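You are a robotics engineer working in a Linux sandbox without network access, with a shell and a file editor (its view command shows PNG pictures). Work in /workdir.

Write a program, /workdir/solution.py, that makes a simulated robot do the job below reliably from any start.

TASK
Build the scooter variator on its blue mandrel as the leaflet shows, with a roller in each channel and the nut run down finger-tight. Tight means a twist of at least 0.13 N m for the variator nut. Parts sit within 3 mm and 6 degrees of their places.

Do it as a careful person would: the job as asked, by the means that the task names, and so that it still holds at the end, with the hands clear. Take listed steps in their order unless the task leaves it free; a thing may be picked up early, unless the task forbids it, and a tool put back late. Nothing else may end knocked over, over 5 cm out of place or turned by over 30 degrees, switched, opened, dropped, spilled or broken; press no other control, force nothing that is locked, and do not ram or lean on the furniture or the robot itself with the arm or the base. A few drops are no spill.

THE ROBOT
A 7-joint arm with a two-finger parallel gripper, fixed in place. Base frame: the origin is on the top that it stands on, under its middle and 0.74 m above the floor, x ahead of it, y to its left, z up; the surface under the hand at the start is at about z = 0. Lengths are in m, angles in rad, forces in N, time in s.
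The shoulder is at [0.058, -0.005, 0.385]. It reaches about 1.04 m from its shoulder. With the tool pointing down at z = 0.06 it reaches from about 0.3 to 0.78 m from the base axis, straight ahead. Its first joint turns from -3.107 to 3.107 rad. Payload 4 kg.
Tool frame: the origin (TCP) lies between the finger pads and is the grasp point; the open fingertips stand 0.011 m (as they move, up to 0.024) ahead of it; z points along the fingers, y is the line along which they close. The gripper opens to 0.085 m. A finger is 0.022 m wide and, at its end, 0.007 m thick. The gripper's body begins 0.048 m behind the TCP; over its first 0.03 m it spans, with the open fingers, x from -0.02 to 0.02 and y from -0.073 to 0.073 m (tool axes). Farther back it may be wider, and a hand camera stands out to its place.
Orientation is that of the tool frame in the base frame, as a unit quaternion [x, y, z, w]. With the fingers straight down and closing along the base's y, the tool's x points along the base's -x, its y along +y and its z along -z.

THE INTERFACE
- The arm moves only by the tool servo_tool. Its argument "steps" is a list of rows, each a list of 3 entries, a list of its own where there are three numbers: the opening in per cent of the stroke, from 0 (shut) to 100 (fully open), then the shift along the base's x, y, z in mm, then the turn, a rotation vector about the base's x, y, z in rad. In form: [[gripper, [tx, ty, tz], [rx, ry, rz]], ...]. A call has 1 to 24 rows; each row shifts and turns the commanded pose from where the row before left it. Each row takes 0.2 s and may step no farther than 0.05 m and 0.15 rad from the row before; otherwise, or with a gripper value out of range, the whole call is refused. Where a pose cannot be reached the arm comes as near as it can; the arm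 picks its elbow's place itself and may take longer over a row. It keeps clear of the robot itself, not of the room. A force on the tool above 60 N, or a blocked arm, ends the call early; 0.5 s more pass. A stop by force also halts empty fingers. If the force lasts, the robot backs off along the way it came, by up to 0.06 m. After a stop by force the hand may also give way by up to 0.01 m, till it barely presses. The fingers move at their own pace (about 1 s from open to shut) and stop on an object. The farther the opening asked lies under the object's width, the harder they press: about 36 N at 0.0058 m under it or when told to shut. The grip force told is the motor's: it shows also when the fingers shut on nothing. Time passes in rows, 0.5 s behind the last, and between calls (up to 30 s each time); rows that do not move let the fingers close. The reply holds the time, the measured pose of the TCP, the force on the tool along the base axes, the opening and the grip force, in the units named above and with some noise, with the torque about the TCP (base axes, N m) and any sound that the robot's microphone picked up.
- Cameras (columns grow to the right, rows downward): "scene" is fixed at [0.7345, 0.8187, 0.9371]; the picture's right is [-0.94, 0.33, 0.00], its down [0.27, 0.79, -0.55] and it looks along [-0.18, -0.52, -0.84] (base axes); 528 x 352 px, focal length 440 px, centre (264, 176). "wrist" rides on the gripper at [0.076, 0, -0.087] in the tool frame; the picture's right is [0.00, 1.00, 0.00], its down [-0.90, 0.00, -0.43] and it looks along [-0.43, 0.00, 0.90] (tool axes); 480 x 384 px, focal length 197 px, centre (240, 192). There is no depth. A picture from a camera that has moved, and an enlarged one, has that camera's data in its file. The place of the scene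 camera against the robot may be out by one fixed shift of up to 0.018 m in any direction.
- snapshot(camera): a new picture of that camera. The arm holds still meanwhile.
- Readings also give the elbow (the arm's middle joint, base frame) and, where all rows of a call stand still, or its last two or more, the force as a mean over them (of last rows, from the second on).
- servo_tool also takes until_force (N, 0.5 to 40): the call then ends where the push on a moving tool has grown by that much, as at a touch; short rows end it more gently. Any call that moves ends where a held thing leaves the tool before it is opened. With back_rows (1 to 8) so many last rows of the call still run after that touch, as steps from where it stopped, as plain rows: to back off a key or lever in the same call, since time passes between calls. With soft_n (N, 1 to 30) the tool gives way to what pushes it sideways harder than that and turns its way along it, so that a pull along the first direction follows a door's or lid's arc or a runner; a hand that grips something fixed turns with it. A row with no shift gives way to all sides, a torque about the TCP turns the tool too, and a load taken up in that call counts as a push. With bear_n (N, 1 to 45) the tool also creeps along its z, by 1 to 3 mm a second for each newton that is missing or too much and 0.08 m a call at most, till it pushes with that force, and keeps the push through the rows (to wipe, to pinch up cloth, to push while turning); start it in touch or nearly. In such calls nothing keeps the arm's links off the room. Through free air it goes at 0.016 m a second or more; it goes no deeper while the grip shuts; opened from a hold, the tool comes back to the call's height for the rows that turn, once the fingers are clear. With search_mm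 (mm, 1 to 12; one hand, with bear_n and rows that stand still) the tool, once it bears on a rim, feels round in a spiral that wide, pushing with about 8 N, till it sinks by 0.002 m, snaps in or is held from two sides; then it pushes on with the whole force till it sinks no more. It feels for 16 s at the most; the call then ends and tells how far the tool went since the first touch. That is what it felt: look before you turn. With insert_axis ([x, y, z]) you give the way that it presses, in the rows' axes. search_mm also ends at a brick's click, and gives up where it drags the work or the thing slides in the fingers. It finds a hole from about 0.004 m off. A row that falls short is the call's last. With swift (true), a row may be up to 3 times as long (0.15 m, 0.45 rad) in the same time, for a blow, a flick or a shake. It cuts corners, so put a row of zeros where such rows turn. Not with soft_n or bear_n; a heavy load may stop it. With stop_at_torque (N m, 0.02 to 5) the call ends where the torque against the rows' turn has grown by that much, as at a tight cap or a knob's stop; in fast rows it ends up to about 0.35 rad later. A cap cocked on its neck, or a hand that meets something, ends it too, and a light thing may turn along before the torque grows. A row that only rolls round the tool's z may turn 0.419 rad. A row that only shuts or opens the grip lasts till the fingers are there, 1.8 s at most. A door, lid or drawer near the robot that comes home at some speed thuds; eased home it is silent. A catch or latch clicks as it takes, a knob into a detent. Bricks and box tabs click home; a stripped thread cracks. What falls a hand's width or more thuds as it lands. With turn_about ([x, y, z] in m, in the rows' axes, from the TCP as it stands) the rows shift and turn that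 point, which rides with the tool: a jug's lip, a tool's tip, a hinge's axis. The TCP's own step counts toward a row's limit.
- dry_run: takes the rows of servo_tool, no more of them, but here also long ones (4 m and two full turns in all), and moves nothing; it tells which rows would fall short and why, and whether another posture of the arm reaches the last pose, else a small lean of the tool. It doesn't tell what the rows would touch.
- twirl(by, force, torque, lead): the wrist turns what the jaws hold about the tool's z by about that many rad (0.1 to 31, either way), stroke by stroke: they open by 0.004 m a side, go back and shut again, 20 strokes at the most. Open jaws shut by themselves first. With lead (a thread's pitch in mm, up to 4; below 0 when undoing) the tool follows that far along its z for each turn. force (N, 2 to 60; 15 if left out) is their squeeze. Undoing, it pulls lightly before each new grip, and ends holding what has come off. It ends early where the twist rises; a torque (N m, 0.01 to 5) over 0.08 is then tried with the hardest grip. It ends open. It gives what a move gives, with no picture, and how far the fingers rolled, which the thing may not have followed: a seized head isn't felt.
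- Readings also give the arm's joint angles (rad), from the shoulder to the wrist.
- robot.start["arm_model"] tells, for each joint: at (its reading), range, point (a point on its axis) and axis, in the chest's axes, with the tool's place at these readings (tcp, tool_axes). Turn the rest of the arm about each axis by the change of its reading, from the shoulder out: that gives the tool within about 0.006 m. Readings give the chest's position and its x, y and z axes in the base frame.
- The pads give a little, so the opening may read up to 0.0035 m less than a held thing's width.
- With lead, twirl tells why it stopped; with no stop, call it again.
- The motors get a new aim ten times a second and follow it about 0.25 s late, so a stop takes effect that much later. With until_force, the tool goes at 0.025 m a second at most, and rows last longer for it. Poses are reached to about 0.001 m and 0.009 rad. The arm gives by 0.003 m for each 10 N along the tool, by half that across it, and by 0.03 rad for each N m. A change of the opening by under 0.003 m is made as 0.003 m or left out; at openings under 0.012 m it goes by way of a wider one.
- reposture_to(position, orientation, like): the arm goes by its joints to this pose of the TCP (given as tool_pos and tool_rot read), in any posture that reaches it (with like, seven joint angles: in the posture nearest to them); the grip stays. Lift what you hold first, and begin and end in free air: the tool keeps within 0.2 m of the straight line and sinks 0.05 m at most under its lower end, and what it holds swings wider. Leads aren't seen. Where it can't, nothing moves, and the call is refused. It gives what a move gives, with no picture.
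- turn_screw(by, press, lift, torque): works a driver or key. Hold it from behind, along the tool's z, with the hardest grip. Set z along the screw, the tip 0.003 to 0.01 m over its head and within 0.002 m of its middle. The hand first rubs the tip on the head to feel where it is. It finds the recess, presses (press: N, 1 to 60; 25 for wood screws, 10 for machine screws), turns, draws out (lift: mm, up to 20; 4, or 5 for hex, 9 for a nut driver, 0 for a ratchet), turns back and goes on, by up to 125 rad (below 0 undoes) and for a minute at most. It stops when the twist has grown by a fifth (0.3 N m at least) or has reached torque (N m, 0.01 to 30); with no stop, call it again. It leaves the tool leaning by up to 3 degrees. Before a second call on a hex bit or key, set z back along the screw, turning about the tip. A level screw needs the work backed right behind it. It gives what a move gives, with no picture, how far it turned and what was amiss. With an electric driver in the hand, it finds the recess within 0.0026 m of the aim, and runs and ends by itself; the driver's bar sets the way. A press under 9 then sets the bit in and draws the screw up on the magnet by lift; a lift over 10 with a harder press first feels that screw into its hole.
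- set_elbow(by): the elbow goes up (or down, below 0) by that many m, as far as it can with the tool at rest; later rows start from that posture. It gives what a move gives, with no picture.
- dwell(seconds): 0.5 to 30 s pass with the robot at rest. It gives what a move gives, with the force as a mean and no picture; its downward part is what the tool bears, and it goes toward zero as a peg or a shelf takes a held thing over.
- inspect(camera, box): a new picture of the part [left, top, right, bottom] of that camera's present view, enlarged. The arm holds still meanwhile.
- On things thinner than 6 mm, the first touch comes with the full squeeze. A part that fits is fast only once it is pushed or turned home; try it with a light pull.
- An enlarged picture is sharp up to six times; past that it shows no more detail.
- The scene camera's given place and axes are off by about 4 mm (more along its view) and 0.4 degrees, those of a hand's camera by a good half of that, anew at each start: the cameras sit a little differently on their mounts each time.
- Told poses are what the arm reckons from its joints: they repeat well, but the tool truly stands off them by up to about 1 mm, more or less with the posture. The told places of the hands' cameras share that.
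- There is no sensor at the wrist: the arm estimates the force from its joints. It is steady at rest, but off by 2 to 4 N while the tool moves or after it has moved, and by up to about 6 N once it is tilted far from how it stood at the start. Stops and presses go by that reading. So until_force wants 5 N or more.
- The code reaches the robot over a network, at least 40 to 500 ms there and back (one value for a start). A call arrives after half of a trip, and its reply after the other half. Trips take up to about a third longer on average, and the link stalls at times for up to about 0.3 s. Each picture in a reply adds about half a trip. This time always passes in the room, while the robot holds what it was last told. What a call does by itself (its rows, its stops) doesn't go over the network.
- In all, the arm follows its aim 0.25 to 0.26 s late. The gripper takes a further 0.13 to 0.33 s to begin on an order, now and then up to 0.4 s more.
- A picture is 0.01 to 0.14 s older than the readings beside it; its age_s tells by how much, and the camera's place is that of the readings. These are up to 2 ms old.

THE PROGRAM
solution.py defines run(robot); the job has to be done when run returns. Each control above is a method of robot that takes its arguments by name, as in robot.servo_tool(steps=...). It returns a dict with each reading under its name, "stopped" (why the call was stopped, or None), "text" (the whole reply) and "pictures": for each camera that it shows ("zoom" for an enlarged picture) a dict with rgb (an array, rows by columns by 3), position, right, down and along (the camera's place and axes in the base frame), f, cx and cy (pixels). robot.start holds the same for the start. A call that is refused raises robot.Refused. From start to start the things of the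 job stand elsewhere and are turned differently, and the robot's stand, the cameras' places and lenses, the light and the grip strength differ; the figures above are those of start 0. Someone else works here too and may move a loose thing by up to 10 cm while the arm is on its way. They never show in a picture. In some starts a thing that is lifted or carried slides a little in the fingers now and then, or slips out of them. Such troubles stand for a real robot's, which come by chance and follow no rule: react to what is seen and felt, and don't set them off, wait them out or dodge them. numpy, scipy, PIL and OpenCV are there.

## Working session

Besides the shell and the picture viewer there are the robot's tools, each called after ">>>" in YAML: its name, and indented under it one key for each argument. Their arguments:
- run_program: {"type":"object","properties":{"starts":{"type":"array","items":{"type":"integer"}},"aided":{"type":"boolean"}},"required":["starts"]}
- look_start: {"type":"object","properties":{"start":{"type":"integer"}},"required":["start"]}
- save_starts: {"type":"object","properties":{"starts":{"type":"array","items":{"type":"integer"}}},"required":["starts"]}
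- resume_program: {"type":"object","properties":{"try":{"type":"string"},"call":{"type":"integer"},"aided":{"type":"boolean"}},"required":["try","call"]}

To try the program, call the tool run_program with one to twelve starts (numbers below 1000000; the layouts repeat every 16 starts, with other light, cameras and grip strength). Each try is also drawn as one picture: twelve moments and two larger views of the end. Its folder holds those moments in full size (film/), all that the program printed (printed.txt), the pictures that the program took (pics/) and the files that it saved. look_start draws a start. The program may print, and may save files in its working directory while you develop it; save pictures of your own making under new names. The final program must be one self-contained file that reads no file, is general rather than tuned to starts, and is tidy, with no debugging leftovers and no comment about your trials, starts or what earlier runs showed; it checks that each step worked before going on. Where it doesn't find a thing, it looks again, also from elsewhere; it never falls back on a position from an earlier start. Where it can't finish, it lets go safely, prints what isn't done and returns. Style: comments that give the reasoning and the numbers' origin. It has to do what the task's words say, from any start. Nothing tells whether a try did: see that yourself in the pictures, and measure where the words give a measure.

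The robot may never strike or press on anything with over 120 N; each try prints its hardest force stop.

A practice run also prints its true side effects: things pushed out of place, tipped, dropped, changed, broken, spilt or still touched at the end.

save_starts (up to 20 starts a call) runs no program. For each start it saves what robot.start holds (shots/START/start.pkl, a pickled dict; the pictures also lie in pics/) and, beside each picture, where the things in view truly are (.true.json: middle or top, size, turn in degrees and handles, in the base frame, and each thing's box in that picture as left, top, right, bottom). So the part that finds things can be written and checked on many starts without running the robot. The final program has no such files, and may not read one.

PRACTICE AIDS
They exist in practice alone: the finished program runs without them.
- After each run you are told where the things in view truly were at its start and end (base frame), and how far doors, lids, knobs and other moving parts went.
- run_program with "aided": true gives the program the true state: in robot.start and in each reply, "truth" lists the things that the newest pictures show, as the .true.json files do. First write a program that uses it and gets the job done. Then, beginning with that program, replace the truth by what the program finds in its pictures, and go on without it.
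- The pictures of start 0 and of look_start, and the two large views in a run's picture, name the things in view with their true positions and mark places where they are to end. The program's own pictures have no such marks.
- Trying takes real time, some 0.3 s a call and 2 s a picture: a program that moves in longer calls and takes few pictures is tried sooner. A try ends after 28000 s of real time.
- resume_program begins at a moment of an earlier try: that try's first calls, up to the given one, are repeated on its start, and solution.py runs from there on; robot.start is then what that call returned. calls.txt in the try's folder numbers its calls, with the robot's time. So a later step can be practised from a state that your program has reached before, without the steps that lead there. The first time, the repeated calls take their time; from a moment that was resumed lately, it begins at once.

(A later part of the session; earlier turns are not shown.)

```bash
cd /workdir && cat src/30_parts.py src/40_vision.py
```

```text
# ---------------------------------------------------------------------------------------------
# Drawings of the parts (mm)
# ---------------------------------------------------------------------------------------------

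def circle(radius, z, centre=(0, 0)):
    angles = np.linspace(0, 2 * np.pi, 97)
    return np.column_stack([centre[0] + radius * np.cos(angles),
                            centre[1] + radius * np.sin(angles), np.full(97, z)])


def loop(corners, z):
    return np.array([(x, y, z) for x, y in [*corners, corners[0]]], float)


def around(lines, count):
    """The lines, repeated so many times round the z axis."""
    return [np.asarray(line, float) @ turn(UP * 2 * np.pi * k / count).T
            for k in range(count) for line in lines]


def box_corners(low, high):
    return np.array(list(itertools.product(*zip(low, high))))


def uprights(corners, low, high):
    return [[(x, y, low), (x, y, high)] for x, y in corners]


class Part:
    """A part's edges, to fit to pictures, and its solids, to tell what hides them.

    rings: (inner radius, outer radius below, outer radius above, z below, z above)
    boxes: (low corner, high corner, yaw)
    walls: (radius, z below, z above) of cylinders, whose outline depends on the view
    period: the turn after which the part looks the same; 0 if it is round
    """

    def __init__(self, name, radius, height, edges, rings=(), boxes=(), walls=(), period=0.0):
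        self.name, self.period = name, period
        self.radius, self.height = radius * MM, height * MM
        self.middle = UP * self.height / 2
        self.rings, self.walls = np.array(rings, float) * MM, np.array(walls, float) * MM
        self.boxes = [(np.array(lo) * MM, np.array(hi) * MM, turn(UP * yaw))
                      for lo, hi, yaw in boxes]
        self.spacing = 0.5 + radius / 40
        samples = [self.sample(np.asarray(line, float)) for line in edges]
        self.points, self.tangents = (np.vstack(column) for column in zip(*samples))
        self.corners = np.vstack(
            [circle(r, z) for _, below, above, low, high in self.rings
             for r, z in ((below, low), (above, high))]
            + [box_corners(low, high) @ R.T for low, high, R in self.boxes])

    def sample(self, line):
        steps = np.diff(line, axis=0)
        along = np.r_[0, np.cumsum(np.linalg.norm(steps, axis=1))]
        count = max(int(along[-1] / self.spacing), 1)
        at = (np.arange(count) + 0.5) * along[-1] / count
        points = np.column_stack([np.interp(at, along, line[:, k]) for k in range(3)])
        return points * MM, unit(steps[np.searchsorted(along, at) - 1])

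    def outline(self, eye):
        """All edge points and tangents, with the walls' outlines as seen from eye."""
        pieces = [(self.points, self.tangents)]
        for radius, low, high in self.walls:
            distance = np.hypot(eye[0], eye[1])
            if distance > 1.5 * radius:
                for side in (-1, 1):
                    foot = radius * heading(bearing(eye) + side * np.arccos(radius / distance))
                    pieces.append(self.sample(np.array([foot + low * UP, foot + high * UP]) / MM))
        return (np.vstack(column) for column in zip(*pieces))

    def distance(self, points):
        """About how far the points lie outside the part; below 0 inside it."""
        nearest = np.full(points.shape[:-1], np.inf)
        radius, z = np.hypot(points[..., 0], points[..., 1]), points[..., 2]
        for inner, below, above, low, high in self.rings:
            gap = np.maximum(radius - np.interp(z, [low, high], [below, above]),
                             np.maximum(low - z, z - high))
            nearest = np.minimum(nearest, np.maximum(gap, inner - radius) if inner else gap)
        for low, high, R in self.boxes:
            local = points @ R
            nearest = np.minimum(nearest, np.maximum(low - local, local - high).max(-1))
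        return nearest

    def stance(self, R):
        """The part lying on the bench in that attitude, its middle over the origin."""
        middle = R @ self.middle
        return Pose([-middle[0], -middle[1], -(self.corners @ R[2]).min()], R)


def cylinder(radius, top, bottom=-0.1):
    """A plain stand-in for something that the hand has to keep clear of (sizes in m)."""
    r, h = radius / MM, top / MM
    return Part("obstacle", r, h, [[(0, 0, 0), (0, 0, h)]], [(0, r, r, bottom / MM, h)])


def ring_part(name, bore, radius, height, chamfer=0.0):
    edges = [circle(r, z) for r in (bore, radius - chamfer) for z in (0, height)]
    if chamfer:
        edges += [circle(radius, chamfer), circle(radius, height - chamfer)]
    rings = [(bore, radius, radius, chamfer, height - chamfer),
             (bore, radius - chamfer, radius - chamfer, 0, height)]
    return Part(name, radius, height, edges, rings, walls=[(radius, chamfer, height - chamfer)])


def make_mandrel():
    plate = [(-61.3, -44.3), (61.3, -44.3), (61.3, 44.3), (-61.3, 44.3)]
    screws = [circle(4.3, 11.3, (x, y)) for x in (-52.3, 52.3) for y in (-35.1, 35.1)]
    edges = [loop(plate, 9), circle(18.1, 24), circle(17.8, 8.8), circle(5.2, 147), *screws]
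    rings = [(0, 17.8, 18.1, 8, 24), (0, 7.9, 7.9, 23, 122.5), (0, 7.9, 6, 122.5, 126),
             (0, 6, 6, 126, 144), (0, 5.2, 5.2, 143, 147)]
    return Part("mandrel", 30, 147, edges, rings, [((-61.3, -44.3, 0), (61.3, 44.3, 8.8), 0)],
                [(7.9, 30, 122)], np.pi)


def make_dog():
    def tooth(z):
        return [r * heading(angle * DEG) + z * UP for r, angle in
                ((20.4, -15), (20.4, -10.7), (22.7, -6.7), (22.7, 6.7), (20.4, 10.7), (20.4, 15))]

    edges = [circle(8.4, 10), circle(8.4, 0), *around([tooth(10), tooth(0)], 12)]
    teeth = [((20, -2.7, 0), (22.5, 2.7, 10), k * 30 * DEG) for k in range(12)]
    return Part("starter dog", 22.7, 10, edges, [(8.4, 20.4, 20.4, 0, 10)], teeth, period=30 * DEG)


def make_finned_face():
    edges = [circle(58.2, 10), circle(15.1, 31), circle(8.2, 31), circle(15.1, 21)]
    rings = [(8.2, 58.2, 58.2, 0, 10), (8.2, 58.2, 15.1, 10, 21), (8.2, 15.1, 15.1, 20, 31)]
    return Part("finned drive face", 58.2, 31, edges, rings)


def make_sliding_face():
    """The three posts stand at yaw 0, 120 and 240 degrees, the six channels at 30, 90 and on."""
    post = [(47.1, -2.55), (57.7, -2.55), (57.7, 2.55), (47.1, 2.55)]
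    crown = [(48.35, -1.28), (57.7, -1.28), (57.7, 1.28), (48.35, 1.28)]
    ribs = [[(y, 19, 22), (y, 54, 22)] for y in (-10.32, -8.94, 8.94, 10.32)]
    edges = [circle(58.2, 26), circle(55.05, 26), *(circle(r, 32) for r in (12.2, 14, 18.1)),
             *around(ribs, 6), *around([*uprights(post, 26.5, 39), loop(crown, 42.1)], 3)]
    rings = [(12.2, 18.1, 18.1, 0, 32), (55.05, 58.2, 58.2, 10, 26), (12.2, 18, 58, 0, 10)]
    boxes = [((47.1, -2.55, 10), (57.7, 2.55, 40.5), k * 120 * DEG) for k in range(3)]
    boxes += [((17, y - 0.69, 10), (55, y + 0.69, 22), (30 + 60 * k) * DEG)
              for k in range(6) for y in (-9.63, 9.63)]
    return Part("sliding face", 58.2, 42, edges, rings, boxes, period=120 * DEG)


def make_ramp_plate():
    """The three notches lie at yaw 0, 120 and 240 degrees."""
    rim = [54.2 * heading(angle * DEG) + 2.83 * UP for angle in np.linspace(6.8, 113.2, 40)]
    notch = [(x, y, 2.83) for x, y in ((53.8, -6.42), (41.8, -6.42), (41.8, 6.42), (53.8, 6.42))]
    edges = [circle(15.1, 17), circle(8.2, 17), circle(15.1, 7.1), *around([rim, notch], 3)]
    rings = [(8.2, 41.8, 41.8, 0, 2.8), (8.2, 38.15, 20, 2.8, 7), (8.2, 15.1, 15.1, 6, 17)]
    rim_solid = [((40, -14, 0), (52, 14, 2.8), (angle + k * 120) * DEG)
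                 for k in range(3) for angle in (26, 48, 72, 94)]
    return Part("ramp plate", 54.2, 17, edges, rings, rim_solid, period=120 * DEG)


def make_guide():
    """The slot for the post opens toward +x. The head overhangs the foot on three sides."""
    slot = [(6.95, -2.95), (-0.45, -2.95), (-0.45, 2.95), (6.95, 2.95)]
    head = [(6.95, 9), (-7, 9), (-7, -9), (6.95, -9)]
    foot = [(6.95, 6.05), (-5, 6.05), (-5, -6.05), (6.95, -6.05)]
    sole = [(6.95, 5), (-3.9, 5), (-3.9, -5), (6.95, -5)]
    edges = [loop(head + slot, 16), loop(sole + slot, 0), loop([foot[0], *head, foot[3]], 7)[:-1],
             *uprights(head, 7, 16), *uprights(foot, 2.7, 7), *uprights(slot, 0, 16)]
    boxes = [box for back, side, low, high in ((-7, 9, 7, 16), (-4.5, 5.6, 0, 8)) for box in (
        ((back, -side, low), (-0.45, side, high), 0), ((back, 2.95, low), (6.95, side, high), 0),
        ((back, -side, low), (6.95, -2.95, high), 0))]
    return Part("slide guide", 11.4, 16, edges, boxes=boxes, period=2 * np.pi)


def make_roller():
    edges = [circle(r, z) for r, end in ((10, 0.8), (9.2, 0), (6.5, 0), (3.9, 0))
             for z in (end, 15 - end)]
    return Part("roller", 10, 15, edges, [(3.9, 10, 10, 0.8, 14.2), (3.9, 9.2, 9.2, 0, 15)],
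                walls=[(10, 0.8, 14.2)])


def make_nut():
    """19 mm across its flats, which face yaw 0, 60 and on."""
    corners = [10.9 * heading((30 + 60 * k) * DEG)[:2] for k in range(6)]
    edges = [loop(corners, 13), loop(corners, 2.45), circle(6.38, 13), circle(6.38, 0),
             circle(13.05, 1.2), *uprights(corners, 3, 13)]
    rings = [(6.38, 13.05, 13.05, 0, 1.2), (6.38, 13.05, 9.4, 1.2, 2.4), (6.38, 9.4, 9.4, 0, 13)]
    flats = [((6.38, -5.45, 0), (9.44, 5.45, 13), k * 60 * DEG) for k in range(6)]
    return Part("nut", 13.1, 13, edges, rings, flats, period=60 * DEG)


def make_rest():
    """The two rails that shim and washer lie on, for 30 mm to either side along x."""
    edges = [[(-30, y, 14), (30, y, 14)] for y in (-9.5, -6, 6, 9.5)]
    edges += [[(-30, y, 4), (30, y, 4)] for y in (-20, 20)]
    boxes = [((-80, -9.5, 0), (80, 9.5, 13.9), 0), ((-80, -20, 0), (80, 20, 3.9), 0)]
    return Part("rest", 20, 14, edges, boxes=boxes, period=np.pi)


MANDREL, REST = make_mandrel(), make_rest()
PLATE_TOP = 0.0088
DOG, FINNED, SLIDING, RAMP = make_dog(), make_finned_face(), make_sliding_face(), make_ramp_plate()
GUIDE, ROLLER, NUT = make_guide(), make_roller(), make_nut()
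SHIM = ring_part("copper shim", 8.25, 15.1, 2)
BOSS = ring_part("drive boss", 8.2, 12, 35, chamfer=0.9)
COLLAR = ring_part("spacer collar", 8.25, 13, 12, chamfer=0.5)
WASHER = ring_part("washer", 6.3, 14.1, 2.5)


# ---------------------------------------------------------------------------------------------
# Pictures, and fitting parts to them
# ---------------------------------------------------------------------------------------------

DIRECTIONS = 12     # edge directions are told apart in steps of 15 degrees


def told_camera(raw):
    axes = np.column_stack([raw["right"], raw["down"], raw["along"]])
    return Pose(raw["position"], Rotation.from_matrix(axes).as_matrix())


class Picture:
    """A picture of the hand camera, with the hand's pose and opening at that moment."""

    def __init__(self, raw, tool, width, mount):
        self.rgb = raw["rgb"].astype(np.float32)
        self.told = told_camera(raw)
        self.camera = self.told @ mount
        self.f, self.centre = raw["f"], np.array([raw["cx"], raw["cy"]]) - 0.5
        self.size = np.array(self.rgb.shape[1::-1])
        self.tool, self.width = tool, width

    def project(self, points):
        local = self.camera.local(points)
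        return self.centre + self.f * local[..., :2] / np.maximum(local[..., 2:], 1e-3)

    def ray(self, pixel):
        return unit(self.camera.R @ np.r_[(np.asarray(pixel) - self.centre) / self.f, 1.0])

    def on_plane(self, pixel, z):
        ray = self.ray(pixel)
        return self.camera.p + ray * (z - self.camera.p[2]) / min(ray[2], -0.05)

    def pixel_size(self, point):
        return self.camera.local(point)[2] / self.f

    def on_grid(self, image, origin, cell, cells, z):
        """An image of this picture's size, laid on a level grid at height z; 0 outside the view."""
        lens = np.array([[self.f, 0, self.centre[0]], [0, self.f, self.centre[1]], [0, 0, 1]])
        corner = np.array([*origin, z]) - self.camera.p
        H = lens @ self.camera.R.T @ np.column_stack([[cell, 0, 0], [0, cell, 0], corner])
        laid = cv2.warpPerspective(image.astype(np.float32), H, (cells, cells),
                                   flags=cv2.INTER_LINEAR | cv2.WARP_INVERSE_MAP)
        index = np.arange(cells)
        laid[H[2, 0] * index + H[2, 1] * index[:, None] + H[2, 2] < 0.01] = 0    # behind the lens
        return laid

    def silhouette(self, bodies):
        """The pixels covered by these convex bodies, each given by points on it."""
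        mask = np.zeros(self.rgb.shape[:2], np.uint8)
        for points in bodies:
            if self.camera.local(points)[:, 2].min() > 0.005:
                cv2.fillConvexPoly(mask, cv2.convexHull(np.round(self.project(points)).astype(np.int32)), 1)
        return mask > 0

    def shows(self, points, border=4):
        """Which points lie in the frame and not behind the hand."""
        points = np.atleast_2d(points)
        pixels = self.project(points)
        seen = ((pixels > border) & (pixels < self.size - 1 - border)).all(-1)
        start = self.tool.local(points)
        way = self.tool.local(self.camera.p) - start
        way[np.abs(way) < 1e-9] = 1e-9
        for low, high in hand_boxes(self.width)[:9]:
            a, b = (low - 0.0008 - start) / way, (high + 0.0008 - start) / way
            enter, leave = np.minimum(a, b).max(-1), np.maximum(a, b).min(-1)
            seen &= ~((enter < leave) & (leave > 0) & (enter < 1))
        return seen

    @cached_property
    def smooth(self):
        return cv2.GaussianBlur(self.rgb, (0, 0), 1.0)

    @cached_property
    def gradient(self):
        """Per pixel and colour, the change per pixel to the right and downward."""
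        return np.dstack([cv2.Sobel(self.smooth, cv2.CV_32F, 1, 0) / 8,
                          cv2.Sobel(self.smooth, cv2.CV_32F, 0, 1) / 8])

    @cached_property
    def noise(self):
        """Most of any picture is flat, so the median gradient is its grain."""
        return max(float(np.median(np.linalg.norm(self.gradient, axis=2))), 0.4)

    @cached_property
    def edge_maps(self):
        """For each direction of the normal, how surely a pixel lies on such an edge (0 to 1)."""
        right, down = self.gradient[..., :3], self.gradient[..., 3:]
        xx, yy, xy = (right * right).sum(2), (down * down).sum(2), (right * down).sum(2)
        strength, angle = np.sqrt(xx + yy), 0.5 * np.arctan2(2 * xy, xx - yy)
        rows, columns = np.indices(strength.shape, np.float32)
        ridge = np.ones(strength.shape, bool)
        for side in (-1, 1):
            ridge &= strength >= cv2.remap(strength, columns + side * np.cos(angle),
                                           rows + side * np.sin(angle), cv2.INTER_LINEAR)
        sure = ridge * np.clip((strength / self.noise - 2) / 2.5, 0, 1)
        return [(sure * (np.abs(wrap(angle - k * np.pi / DIRECTIONS, np.pi)) < 0.3))
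                .astype(np.float32) for k in range(DIRECTIONS)]

    @cached_property
    def chroma(self):
        """log(red / green) and log(blue / green), which light and shade leave alone."""
        log = np.log(cv2.GaussianBlur(self.rgb, (0, 0), 0.8) + 4)
        return log[..., [0, 2]] - log[..., [1]]


def visible_edges(picture, part, pose, others=()):
    """The part's edge points that the picture can show, and their tangents, in the part's frame.
    others are (part, pose) pairs that may stand in the way."""
    eye = pose.local(picture.camera.p)
    points, tangents = part.outline(eye)
    keep = picture.shows(pose.apply(points))
    points, tangents = points[keep], tangents[keep]
    toward = unit(eye - points)
    keep = np.abs((toward * tangents).sum(1)) < 0.97
    sight = points[:, None] + toward[:, None] * np.geomspace(0.0006, 0.15, 28)[:, None]
    keep &= part.distance(sight).min(1) > -0.0001
    if others:
        sight = pose.apply(points[:, None] + toward[:, None] * np.arange(1, 140, 1.5)[:, None] * MM)
        for other, where in others:
            keep &= other.distance(where.local(sight)).min(1) > 0.0002
    return points[keep], tangents[keep]


def edge_normals(picture, pose, points, tangents):
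    pixels = picture.project(pose.apply(points))
    along = unit(picture.project(pose.apply(points + 1e-4 * tangents)) - pixels)
    return pixels, along[:, ::-1] * [-1, 1]


def match_edges(picture, pixels, normals, reach):
    """Along each normal, the offset of the likeliest edge within reach pixels, and its weight."""
    steps = np.arange(-reach - 0.5, reach + 0.6, 0.5)
    at = (pixels[:, None] + steps[:, None] * normals[:, None]).astype(np.float32)
    right, down = (cv2.remap(np.ascontiguousarray(picture.gradient[..., k:k + 3]), at[..., 0],
                             at[..., 1], cv2.INTER_CUBIC) for k in (0, 3))
    nx, ny = normals[:, 0, None, None], normals[:, 1, None, None]
    across = np.linalg.norm(right * nx + down * ny, axis=2)
    along = np.linalg.norm(down * nx - right * ny, axis=2)[:, 1:-1]
    before, here, after = across[:, :-2], across[:, 1:-1], across[:, 2:]
    sure = np.clip((here / picture.noise - 1.8) / 2.5, 0, 1)
    sure *= (here >= before) & (here >= after) & (along < 0.6 * here)
    best = np.argmax(sure * here ** 0.3 * np.exp(-(steps[1:-1] / reach) ** 2), axis=1)
    index = np.arange(len(best)), best
    bend = np.minimum(before[index] - 2 * here[index] + after[index], -1e-6)
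    peak = np.clip(0.5 * (before[index] - after[index]) / bend, -1, 1)
    return steps[1:-1][best] + 0.5 * peak, sure[index]


class Fit:
    """A part's pose with the share of its visible edges that were found, and their worth: the
    length of the edges found less 0.6 of those missed, to weigh rival poses and parts."""

    def __init__(self, part, pose, share=0.0, worth=-np.inf):
        self.part, self.pose, self.share, self.worth = part, pose, share, worth

    @property
    def middle(self):
        return self.pose.apply(self.part.middle)


def refine(pictures, part, pose, spread, others=(), reaches=(6, 4, 3, 2, 2), prior=None):
    """Moves the pose till the part's edges lie on the pictures'. spread says how far it may
    leave prior (the starting pose if none): along x, y, z and about them."""
    prior = pose if prior is None else prior
    stiffness = 1 / np.array(spread, float)
    edges = [visible_edges(picture, part, pose, others) for picture in pictures]
    views = [(picture, *edge) for picture, edge in zip(pictures, edges) if len(edge[0]) > 10]
    if not views:
        return Fit(part, pose)
    for reach in reaches:
        middle = pose.apply(part.middle)
        rows = [np.diag(stiffness)]
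        wanted = [stiffness * np.r_[prior.apply(part.middle) - middle,
                                    Rotation.from_matrix(prior.R @ pose.R.T).as_rotvec()]]
        terms = []
        for picture, points, tangents in views:
            pixels, normals = edge_normals(picture, pose, points, tangents)
            offsets, sure = match_edges(picture, pixels, normals, reach)
            world = pose.apply(points)
            local = picture.camera.local(world)
            slope = np.column_stack([normals, -(normals * local[:, :2]).sum(1) / local[:, 2]])
            slope = slope @ picture.camera.R.T * picture.f / local[:, 2:]
            # Neighbouring edge points err alike, so a picture counts as 60 points of 0.5 pixels.
            terms.append((np.hstack([slope, np.cross(world - middle, slope)]), offsets,
                          sure * 60 / max(len(sure), 60) / 0.5 ** 2))
        slope, offsets, weights = (np.concatenate(column) for column in zip(*terms))
        step = np.zeros(6)
        for _ in range(4):
            root = np.sqrt(weights / (1 + ((offsets - slope @ step) / (0.3 * reach)) ** 2))
            step = np.linalg.lstsq(np.vstack([*rows, slope * root[:, None]]),
                                   np.concatenate([*wanted, offsets * root]), rcond=None)[0]
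        pose = pose.turned(step[3:], middle).shifted(step[:3])
    found = total = 0.0
    for picture, points, tangents in views:
        offsets, sure = match_edges(picture, *edge_normals(picture, pose, points, tangents), 3)
        found += (sure * np.exp(-(offsets / 1.8) ** 4)).sum()
        total += len(sure)
    return Fit(part, pose, found / total, (found - 0.6 * (total - found)) * part.spacing)


def search(picture, part, guesses, reach, others=(), keep=3, within=True):
    """Slides each guessed pose over the picture by up to reach (m), level with the bench.
    Returns the few poses whose edges match best. within masks the pixels that count."""
    middle = guesses[0].apply(part.middle)
    size = picture.pixel_size(middle)
    shrink = max(int(round(0.0005 / size)), 1)       # cells of about half a millimetre
    span = int(reach / size / shrink) + 1
    maps = []
    for edges in picture.edge_maps:
        cells = cv2.dilate(edges * within, np.ones((shrink + 1,) * 2))[::shrink, ::shrink]
        maps.append(np.pad(cv2.GaussianBlur(cells, (0, 0), 0.7), span))
    windows = np.lib.stride_tricks.sliding_window_view(np.array(maps), (2 * span + 1,) * 2, (1, 2))
    results = []
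    for guess in guesses:
        points, tangents = visible_edges(picture, part, guess, others)
        if len(points) < 10:
            continue
        pixels, normals = edge_normals(picture, guess, points, tangents)
        bins = np.round(np.arctan2(normals[:, 1], normals[:, 0]) / np.pi * DIRECTIONS).astype(int)
        column, row = np.minimum(np.round(pixels / shrink).astype(int),
                                 np.array(windows.shape[2:0:-1]) - 1).T
        score = windows[bins % DIRECTIONS, row, column].sum(0) - 0.25 * len(points)
        centre = guess.apply(part.middle)
        for _ in range(2):
            v, u = np.unravel_index(np.argmax(score), score.shape)
            pixel = picture.project(centre) + (np.array([u, v]) - span) * shrink
            results.append((score[v, u], guess.shifted(picture.on_plane(pixel, centre[2]) - centre)))
            score[max(v - 3, 0):v + 4, max(u - 3, 0):u + 4] = -np.inf
    return [pose for _, pose in sorted(results, key=lambda result: -result[0])[:keep]]


def spun(part, pose, period=None):
    """The pose turned about the vertical in steps that move the part's rim by about 1.5 mm."""
    period = part.period if period is None else period
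    count = max(int(period * part.radius / 0.0015), 1)
    return [pose.turned(UP * period * k / count, pose.apply(part.middle)) for k in range(count)]


def best_fit(fits):
    return max(fits, key=lambda fit: fit.worth, default=None)


def calibrate(pictures, fits):
    """Finds how the camera truly sits on the hand from views of the mandrel from all round.
    fits are the mandrel's poses in the single pictures. Returns the mount and the mandrel's pose."""
    matches = []
    for picture, fit in zip(pictures, fits):
        points, tangents = visible_edges(picture, MANDREL, fit.pose)
        # The plate's rounded edges shift with the view; screws, shoulder and shaft don't.
        sharp = points[:, 2] > 0.0095
        pixels, normals = edge_normals(picture, fit.pose, points[sharp], tangents[sharp])
        offsets, sure = match_edges(picture, pixels, normals, 2.5)
        good = sure > 0.5
        matches.append((points[sharp][good], (pixels + offsets[:, None] * normals)[good],
                        normals[good]))

    def unpack(x):
        return Pose(x[:3] * MM, turn(x[3:6] * MM)), upright(x[6:9] * MM, x[9] * MM)

    def residuals(x):
        mount, mandrel = unpack(x)
        errors = [x[:3] / 3, x[3:6] / 4]      # the data sheet's few mm and mrad
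        for picture, (points, pixels, normals) in zip(pictures, matches):
            picture.camera = picture.told @ mount
            errors.append(((picture.project(mandrel.apply(points)) - pixels) * normals).sum(1))
        return np.concatenate(errors)

    start = np.r_[np.zeros(6), fits[0].pose.p / MM, fits[0].pose.yaw / MM]
    solution = least_squares(residuals, start, loss="soft_l1").x
    residuals(solution)
    return unpack(solution)



class Eye:
    """The hand camera."""

    def __init__(self, arm):
        self.arm, self.raw = arm, arm.reading["pictures"]["wrist"]
        self.told = arm.tool.inverse() @ told_camera(self.raw)
        self.mount = Pose(np.zeros(3))

    def take(self, box):
        raw = self.arm.call("inspect", camera="wrist", box=box)["pictures"]["zoom"]
        return Picture(raw, told_camera(raw) @ self.told.inverse(), self.arm.width, self.mount)

    def wide(self):
        """The part of the view that the open fingers leave free."""
        return self.take([105, 0, 375, 216])

    def close(self, point, radius):
        """An enlarged picture of what lies within radius of the point."""
        local = (self.arm.tool @ self.told @ self.mount).local(point)
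        centre = np.array([self.raw["cx"], self.raw["cy"]])
        # Boxes keep the frame's 5 : 4; one of 80 x 64 pixels is the sharpest there is.
        half = np.clip(np.ceil(self.raw["f"] * radius / local[2] / 4), 8, 48) * np.array([5, 4])
        pixel = np.round(centre + self.raw["f"] * local[:2] / local[2])
        pixel = np.clip(pixel, half, np.array(self.raw["rgb"].shape[1::-1]) - half)
        return self.take([int(side) for side in (*(pixel - half), *(pixel + half))])
```

```bash
cd /workdir && cat src/50_bench.py src/60_grips.py
```

```text
# ---------------------------------------------------------------------------------------------
# The bench: what lies where, and where there is room for the hand
# ---------------------------------------------------------------------------------------------

# How a part looks from above: the radius of the largest circle in its patch of colour (mm), its
# chroma less the bench's, its log lightness less the bench's, and the patch's height (mm).
LOOKS = {DOG: (21.6, -0.20, 0.26, -0.21, 8), FINNED: (58.1, -0.21, 0.24, 0.40, 10),
         SHIM: (14.7, 0.12, -0.28, 0.27, 15), BOSS: (13.2, -0.19, 0.20, 0.25, 25),
         SLIDING: (60.2, -0.20, 0.24, 0.07, 23), ROLLER: (10.5, -0.05, -0.55, 0.34, 11),
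         RAMP: (41.0, -0.05, -0.32, 0.31, 5), GUIDE: (7.5, 0.50, 0.16, 0.13, 11),
         COLLAR: (12.6, -0.55, 0.54, 0.08, 10), WASHER: (14.6, -0.21, 0.20, 0.55, 15),
         NUT: (11.7, -0.04, -0.31, 0.07, 8)}
HUES = {SHIM: "yellow", ROLLER: "yellow", RAMP: "yellow", NUT: "yellow", GUIDE: "red", COLLAR: "blue"}
BENCH_CHROMA = np.array([0.22, -0.21])   # the brown top in neutral light; measured anew in a run
WALL = 0.34                              # the leaflets' stands are about 0.3 m high


def misfit(part, features):
    """How unlike the part a patch is, in squared spreads."""
    expected = np.array(LOOKS[part][:4])
    return float((((features - expected) / [1.2 + 0.05 * expected[0], 0.09, 0.1, 0.2]) ** 2).sum())


def drum(centre, radius, height):
    """Points round an upright cylinder that stands on the bench."""
    return np.array([[*(centre + radius * heading(k * np.pi / 8))[:2], z]
                     for k in range(16) for z in (0, height)])


class Sighting:
    """A patch of colour on the bench that may be a part, averaged over the pictures that show it."""

    def __init__(self, p, features, weight):
        self.p, self.features, self.weight = p, features, weight
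        self.alone = 1.0        # the share of bare bench round it
        self.setbacks = 0

    @property
    def kind(self):
        return min(LOOKS, key=lambda part: misfit(part, self.features))

    @property
    def height(self):
        return self.kind.height + (0.014 if self.kind in (SHIM, WASHER) else 0.005)

    def merge(self, other):
        self.weight += other.weight
        self.alone = max(self.alone, other.alone)
        self.p = self.p + (other.p - self.p) * other.weight / self.weight
        self.features = self.features + (other.features - self.features) * other.weight / self.weight


class Bench:
    """Sightings of loose things, and a height map of everything else."""

    ORIGIN, CELL, CELLS = np.array([-0.7, -0.8]), 0.004, 480
    LEVELS = np.r_[0, 0.008, 0.017, np.arange(0.03, 0.155, 0.015), 0.2, 0.25, 0.3, WALL]

    def __init__(self):
        self.chroma = BENCH_CHROMA
        self.sightings = []
        self.heights = self.gaps = None

    def learn_colour(self, pictures, radii):
        """Closes in on the commonest chroma near the one known so far."""
        chroma = np.vstack([picture.chroma[::4, ::4].reshape(-1, 2) for picture in pictures])
        for radius in radii:
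            near = chroma[np.linalg.norm(chroma - self.chroma, axis=1) < radius]
            self.chroma = np.median(near, 0) if len(near) else self.chroma

    def bare(self, picture, coolest, also=False):
        """The pixels that show the bench, with its shadows and wooden racks. coolest bounds the
        shift toward grey: sheen and shadows reach 0.14, the wall in shade begins at 0.08."""
        red, blue = np.moveaxis(cv2.GaussianBlur(picture.chroma, (0, 0), 0.8) - self.chroma, 2, 0)
        labels = ndimage.label(((np.hypot(red, blue) < 0.17) & (blue - red < coolest * 1.41)) | also)[0]
        # Small brown patches are drawings on the leaflets.
        return (labels > 0) & (np.bincount(labels.ravel())[labels] > 3000)

    @staticmethod
    def hues(colour):
        """Masks of the parts' colours, from the chroma less the bench's."""
        red, blue = colour[..., 0], colour[..., 1]
        cool = (blue - red) / 1.41
        return {"blue": (cool > 0.5) & (blue > 0.25), "red": (red > 0.25) & (blue > -0.1),
                "yellow": (blue < -0.19) & (red > -0.3),
                "grey": (cool > 0.13) & (cool < 0.5) & (blue > 0.45 * cool)}

    def hue_mask(self, picture, part):
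        return self.hues(picture.chroma - self.chroma)[HUES.get(part, "grey")]

    def hue_share(self, picture, fit, others):
        """How much of the fitted part's outline is filled with the part's hue."""
        edges = visible_edges(picture, fit.part, fit.pose, others)[0]
        if len(edges) < 10:
            return 0.0
        return self.hue_mask(picture, fit.part)[picture.silhouette([fit.pose.apply(edges)])].mean()

    def sight(self, picture, known=()):
        """Brings the sightings up to date. known are bodies that aren't loose parts."""
        cell, cells, z = 0.0015, 600, 0.012
        origin = picture.camera.p[:2] - cell * cells / 2
        hand = [picture.tool.apply(box_corners(*box)) for box in hand_boxes(picture.width)[:8]]
        layers = np.dstack([picture.chroma - self.chroma, np.log(picture.smooth.mean(2) + 4),
                            ~picture.silhouette([*hand, *known]), picture.smooth.max(2) > 245,
                            self.bare(picture, 0.12)])
        grid = picture.on_grid(layers, origin, cell, cells, z)
        framed, shown, glare = grid[..., 2] > 1.4, grid[..., 3] > 0.99, grid[..., 4] > 0.5
        bare, hues = grid[..., 5] > 0.5, self.hues(grid)
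        rows, columns = np.indices(bare.shape)

        def surroundings(centre, radius):
            u, v = np.round(centre).astype(int)
            reach = int(1.4 * radius + 12)
            window = np.s_[max(v - reach, 0):max(v + reach, 0), max(u - reach, 0):max(u + reach, 0)]
            return window, np.hypot(columns[window] - u, rows[window] - v)

        for old in self.sightings[:]:
            radius = old.features[0] * MM / cell
            at = picture.on_plane(picture.project(old.p), z)[:2]
            window, distance = surroundings((at - origin) / cell, radius)
            inside = distance < radius
            if inside.sum() > 2.5 * radius ** 2:
                # Glare can bleach metal to the bench's hue, but leaves it the lighter.
                light = grid[window][..., 2]
                empty = (bare & shown)[window] & (light < np.median(light) + 0.25)
                if empty[inside].mean() > 0.85:
                    self.sightings.remove(old)
        taken = []
        for mask in hues.values():
            for centre, radius in inscribed_circles(mask & shown, cell):
                window, distance = surroundings(centre, radius)
                inside = (distance < radius - 0.5) & mask[window]
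                # The ramp plate's rim lies 13 mm outside the circle between its notches.
                large = radius * cell > 0.03
                rim = radius + (9 if large and mask is hues["yellow"] else 1)
                ring = (np.abs(distance - rim - 5) < 2) & shown[window]
                bench, other = ring & bare[window], ring & (mask | hues["grey"])[window]
                # A part has bare bench round it, unlike a leaflet's corner or its drawings.
                if (inside.sum() < 5 or not framed[window][distance < radius + 2].all()
                        or bench.sum() < max(0.35 * ring.sum(), 20, (2 - large) * other.sum())
                        or any(np.linalg.norm(centre - c) < r + 0.5 * radius for c, r in taken)):
                    continue
                features = np.r_[radius * cell / MM, np.median(grid[window][inside][:, :3], 0)]
                features[3] -= np.median(grid[window][bench][:, 2])
                new = Sighting(np.r_[origin + centre * cell, z], features, 0.0)
                if misfit(new.kind, features) < 16:
                    taken.append((centre, radius))
                    new.p = picture.on_plane(picture.project(new.p), LOOKS[new.kind][4] * MM)
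                    way = picture.camera.p - new.p
                    # Near and steep views without glare count most.
                    new.weight = (way[2] / (way @ way)) ** 4 * (1.1 - glare[window][inside].mean())
                    new.alone = bench.sum() / ring.sum()
                    self.add(new)

    def add(self, new):
        for old in self.sightings:
            if (flat_distance(old.p, new.p) < 0.008 + 0.4 * new.features[0] * MM
                    and np.linalg.norm(old.features[1:3] - new.features[1:3]) < 0.3):
                return old.merge(new)
        self.sightings.append(new)

    def forget(self, point, radius):
        self.sightings = [old for old in self.sightings if flat_distance(old.p, point) > radius]

    def near(self, point, radius):
        """The sightings within radius of the point, nearest first."""
        return sorted((s for s in self.sightings if flat_distance(s.p, point) < radius),
                      key=lambda s: flat_distance(s.p, point))

    def candidates(self, part, near):
        """The sightings that may be this part, likeliest first. near is where it is expected."""
        def doubt(sighting):
            own = misfit(part, sighting.features)
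            return (2 * own - misfit(sighting.kind, sighting.features) + 10 * (1 - sighting.alone)
                    + 2 * sighting.setbacks + (flat_distance(sighting.p, near) / 0.2) ** 2)

        return sorted((s for s in self.sightings if misfit(part, s.features) < 16), key=doubt)

    def chart(self, pictures, known):
        """Wherever a picture shows bare bench, the line of sight is free. So each cell is as high
        as the lowest level that such a line crosses, and a cell that none crosses is a wall."""
        grid = self.ORIGIN, self.CELL, self.CELLS
        heights = np.full((self.CELLS, self.CELLS, 2), WALL)
        votes = np.zeros((3, self.CELLS, self.CELLS))
        loose = [drum(s.p, s.kind.radius + 0.005, s.height) for s in self.sightings
                 if s.alone > 0.85]
        for picture in pictures:
            colour = cv2.GaussianBlur(picture.chroma, (0, 0), 0.8) - self.chroma
            accounted = picture.silhouette([*known, *loose])
            free = [ndimage.binary_erosion(self.bare(picture, coolest, accounted), border_value=1)
                    for coolest in (0.07, 0.14)]
            for level in self.LEVELS[self.LEVELS < 0.16]:
                crossed = picture.on_grid(np.dstack(free), *grid, level) > 0.9
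                heights[crossed] = np.minimum(heights[crossed], level)
            # Racks are nearly the bench's colour, and what lies on them can be seen past.
            wood = (colour[..., 1] < -0.07) & (colour[..., 0] < 0.06) & ~accounted
            for vote, mask, level in zip(votes, (wood | True, wood, ~free[1]), (0.01, 0.005, 0.014)):
                vote += picture.on_grid(mask, *grid, level)
        # Shadows are as cool as the wall in shade, but they only make low bumps on the map.
        strict, lenient = np.moveaxis(heights, 2, 0)
        labels = ndimage.label(strict > 0.01)[0]
        heights = np.where(np.isin(labels, labels[strict > 0.07]), strict, lenient)
        for vote, height in zip(votes[1:], self.LEVELS[1:]):
            heights = np.maximum(heights, height * (vote > 0.6 * votes[0] + 0.1))
        self.set_heights(heights)

    def set_heights(self, heights):
        # Most walls are leaflets, which lean back by 20 degrees, or just the bench's edge.
        leaning = np.maximum(self.spacing(heights > 0.02) / np.tan(20 * DEG), 0.017)
        self.heights = heights
        self.gaps = [np.array([self.spacing(chart <= level) for level in self.LEVELS])
                     for chart in (heights, np.minimum(heights, leaning))]

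    def claim(self, fit):
        """Takes a part off the map, where it stands if it was overlooked in the first sweep."""
        rows, columns = np.indices(self.heights.shape) * self.CELL
        x, y = fit.middle[:2] - self.ORIGIN
        outside = np.hypot(columns - x, rows - y) - fit.part.radius
        if fit.share > 0.8 and (self.heights[outside < 0] > 0.01).mean() > 0.5:
            self.set_heights(self.heights * (outside > 0.008))

    def spacing(self, mask):
        """For each cell, the distance to the nearest one outside the mask."""
        steps = cv2.distanceTransform(mask.astype(np.uint8), cv2.DIST_L2, 5)
        return np.clip((steps - 0.5) * self.CELL, 0, 1)

    def gap(self, points, leaning=False):
        """The least level distance from the points to anything on the map."""
        column, row = np.clip(np.round((points[:, :2] - self.ORIGIN) / self.CELL).astype(int),
                              0, self.CELLS - 1).T
        level = np.maximum(np.searchsorted(self.LEVELS, points[:, 2]) - 1, 0)
        return float(self.gaps[leaning][level, row, column].min())


def inscribed_circles(mask, cell):
    """Centres and radii (in cells) of the locally largest circles in the mask, largest first.
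    They tell touching things apart. Bores, up to 800 mm^2, are filled in first."""
    holes = ndimage.label(~mask)[0]
    filled = mask | (np.bincount(holes.ravel())[holes] * cell ** 2 < 8e-4)
    depth = cv2.distanceTransform(filled.astype(np.uint8), cv2.DIST_L2, 5)
    smooth = cv2.GaussianBlur(depth, (0, 0), 1.5)
    peaks = (smooth >= cv2.dilate(smooth, np.ones((5, 5)))) & (depth * cell > 0.005)
    peaks &= depth * cell < 0.07
    return [(np.array([u, v]), float(depth[v, u]))
            for v, u in sorted(np.argwhere(peaks), key=lambda at: -smooth[tuple(at)])]


# ---------------------------------------------------------------------------------------------
# How the parts lie and how they are held
# ---------------------------------------------------------------------------------------------

ON_SIDE = turn([0, np.pi / 2, 0])
UPSIDE_DOWN = turn([np.pi, 0, 0])
REST_HEIGHT = 0.014

# How high over a part's underside the fingers end, best first (mm): as deep as the part and its
# seat allow, so that it can slide a little and still be held. The large parts are wider than
# the jaws and are held by their hubs; shim and washer stand out over their rails.
FINGER_FLOORS = {DOG: (1, 4), FINNED: (21.2,), SHIM: (-6.5, -3), BOSS: (12,), SLIDING: (22.4,),
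                 ROLLER: (1.5, 5), RAMP: (7.5,), GUIDE: (9,), COLLAR: (2, 5), WASHER: (-6.5, -3),
                 NUT: (4,)}
GRIP_WIDTHS = {DOG: 45.4, FINNED: 30.2, SHIM: 30.2, BOSS: 24, SLIDING: 36.2, ROLLER: 20,
               RAMP: 30.2, GUIDE: 18, COLLAR: 26, WASHER: 28.2, NUT: 22}


def stances(part):
    """The ways in which the part can lie, the usual one first."""
    on_flange = turn([0, 103 * DEG, 0])
    attitudes = {ROLLER: [ON_SIDE, np.eye(3)], BOSS: [np.eye(3), ON_SIDE],
                 COLLAR: [np.eye(3), ON_SIDE],
                 NUT: [np.eye(3), UPSIDE_DOWN, on_flange, on_flange @ turn(30 * DEG * UP)],
                 GUIDE: [np.eye(3), UPSIDE_DOWN, ON_SIDE, ON_SIDE.T, turn([np.pi / 2, 0, 0]),
                         turn([-np.pi / 2, 0, 0])]}
    poses = [part.stance(R) for R in attitudes.get(part, [np.eye(3)])]
    return [upright(REST_HEIGHT * UP), *poses] if part in (SHIM, WASHER) else poses


def lying_ways(part, stance):
    """The stance turned every way that makes a difference."""
    return spun(part, stance, None if abs(stance.R[2, 2]) > 0.7 else part.period or np.pi)


def righted(part, pose):
    """Rings and the dog are the same either way up: the description whose z points upward."""
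    if part in (DOG, SHIM, BOSS, COLLAR, WASHER, ROLLER) and pose.R[2, 2] < 0:
        return pose @ Pose(2 * part.middle, UPSIDE_DOWN)
    return pose


def quarter_turns(part, pose):
    """How many quarter turns the part lacks to lie as it is built in."""
    turns = int(round(righted(part, pose).lean / (np.pi / 2)))
    return 1 - turns if part is ROLLER else turns


def slant_of(part, pose):
    """The turn by which a part that lies face up is out of level, if by over 3 degrees."""
    pose = righted(part, pose)
    return np.cross(UP, pose.R[:, 2]) * (3 * DEG < pose.lean < 45 * DEG)


def closing_lines(part, pose):
    """The level directions along which the jaws can close on the part, each with its width."""
    width = 2 * part.radius if part is NUT and pose.lean > 1 else GRIP_WIDTHS[part] * MM
    if part is GUIDE:
        lines = [(pose.R[:, 1], width), (pose.R[:, 0], 0.014)]
    elif abs(pose.R[2, 2]) > 0.7:
        lines = [(heading(pose.yaw + angle), width)
                 for angle in np.arange(0, np.pi - 0.01, part.period if part in (DOG, NUT) else 15 * DEG)]
    else:
        lines = [(np.cross(UP, pose.R[:, 2]), width)]
        lines += [(pose.R[:, 2], part.height)] if part is ROLLER else []
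    return [(bearing(line), width) for line, width in lines if abs(line[2]) < 0.5]


def fingertips_at(point, yaw, tilt, width):
    """The tool pose that has the middle of the fingertips at the point."""
    R = tool_axes(yaw, tilt)
    return Pose(point - tip_z(width) * R[:, 2], R)


def pinch(fit, yaw, tilt, width, floor, reach=np.inf, rise=0.0013):
    """The tool pose whose pads end at height floor and cover the part's middle. Tilted pads touch
    it where their edge has risen by rise; their other corner goes at most reach beyond it."""
    sine, cosine = abs(np.sin(tilt)), np.cos(tilt)
    inset = min(PAD_HALF_WIDTH * cosine, rise * cosine / max(sine, 1e-6))
    ahead = min(2 * PAD_HALF_WIDTH * cosine - inset, reach) - PAD_HALF_WIDTH * cosine
    tips = fit.middle + np.sign(tilt) * ahead * heading(yaw)
    return fingertips_at(np.array([*tips[:2], floor + PAD_HALF_WIDTH * sine]), yaw, tilt, width)


class Grip:
    """A way to take a part: the tool's pose, the part's width there, and the turn about the
    closing line that is to follow before it is set down again (None if it is built in as held).
    A part that is taken askew turns between the jaws, down to its least width. The tips advance
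    as they close, so pressing on by 0.7 mm lets them just brush what lies below."""

    def __init__(self, tool, width, cost, turn_over=None, least=None, press=0.0007):
        self.tool, self.width, self.cost, self.turn_over = tool, width, cost, turn_over
        self.least, self.press = least or width, press
        self.opening, self.way_out = width + 0.012, None


def grips(fit):
    """All grips on the part where it lies, with a cost for being less sure than the best."""
    part, slant = fit.part, slant_of(fit.part, fit.pose)
    pose = righted(part, fit.pose).turned(-slant, fit.middle)
    outline = pose.apply(part.corners)
    bottom, lacking = outline[:, 2].min(), quarter_turns(part, pose)
    tilts, lines = np.arange(-40, 61, 5) * DEG, closing_lines(part, pose)
    for (line, width), side, tilt in itertools.product(lines, (1, -1), tilts):
        yaw = line + side * np.pi / 2
        proper = np.isclose(width, part.height if part is ROLLER else GRIP_WIDTHS[part] * MM)
        if lacking == 0 and proper and part is ROLLER:
            # Its middle lies on the tool's axis, so that any tilt will do for the channel.
            for cost, depth in ((0, 0.004), (0.4, 0.0015), (3, -0.002)):
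                tips = fit.middle + depth * tool_axes(yaw, tilt)[:, 2]
                yield Grip(fingertips_at(tips, yaw, tilt, width), width, cost)
        elif lacking == 0 and proper:
            for cost, floor in enumerate(FINGER_FLOORS[part]):
                tool = pinch(fit, yaw, tilt, width, max(bottom, 0) + floor * MM)
                yield Grip(tool.turned(slant, fit.middle), width, 0.4 * cost)
            if part in (SHIM, WASHER):
                # Off its rails, upright pads mostly ride over so thin a ring; their corners bite.
                tool = pinch(fit, yaw, tilt, width, max(bottom, 0) + 0.0006, rise=0.0003)
                cost = np.interp(abs(tilt) / DEG, [0, 25, 30], [12, 6, 1])
                yield Grip(tool.turned(slant, fit.middle), width, cost, press=0.0022)
        elif lacking and not -29 * DEG < tilt < 44 * DEG:
            # A quarter turn later the camera has to be clear of the bench, too.
            # The side that the fingers point to comes to lie below.
            ahead = np.sign(tilt) * heading(yaw)
            if quarter_turns(part, pose.turned(np.cross(UP, ahead) * np.pi / 2, fit.middle)) < lacking:
                reach = ((outline - fit.middle) @ ahead).max() - 0.002
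                tool = pinch(fit, yaw, tilt, width, bottom + 0.002, reach)
                yield Grip(tool, width, 0.0, -np.sign(tilt) * np.pi / 2)
    if part not in (ROLLER, GUIDE, NUT, COLLAR, BOSS, DOG):
        return
    # Out of a tight spot, a small part can be taken in any way and set down where there is room.
    least, height = min(width for _, width in lines), np.ptp(outline[:, 2])
    floors = (0.001, 0.004, height / 2 - 0.002, height - 0.0045)
    for yaw in lines[0][0] + np.arange(0, 360, 15) * DEG:
        width = np.ptp(outline @ heading(yaw + np.pi / 2))
        askew = min(abs(wrap(yaw + np.pi / 2 - line, np.pi)) for line, _ in lines)
        for tilt, floor, (cost, reach) in itertools.product(tilts, floors, enumerate((0.011, 0.006))):
            tool = pinch(fit, yaw, tilt, width, bottom + floor, reach)
            yield Grip(tool, width, askew + cost + 100 * floor, 0.0, least)
```

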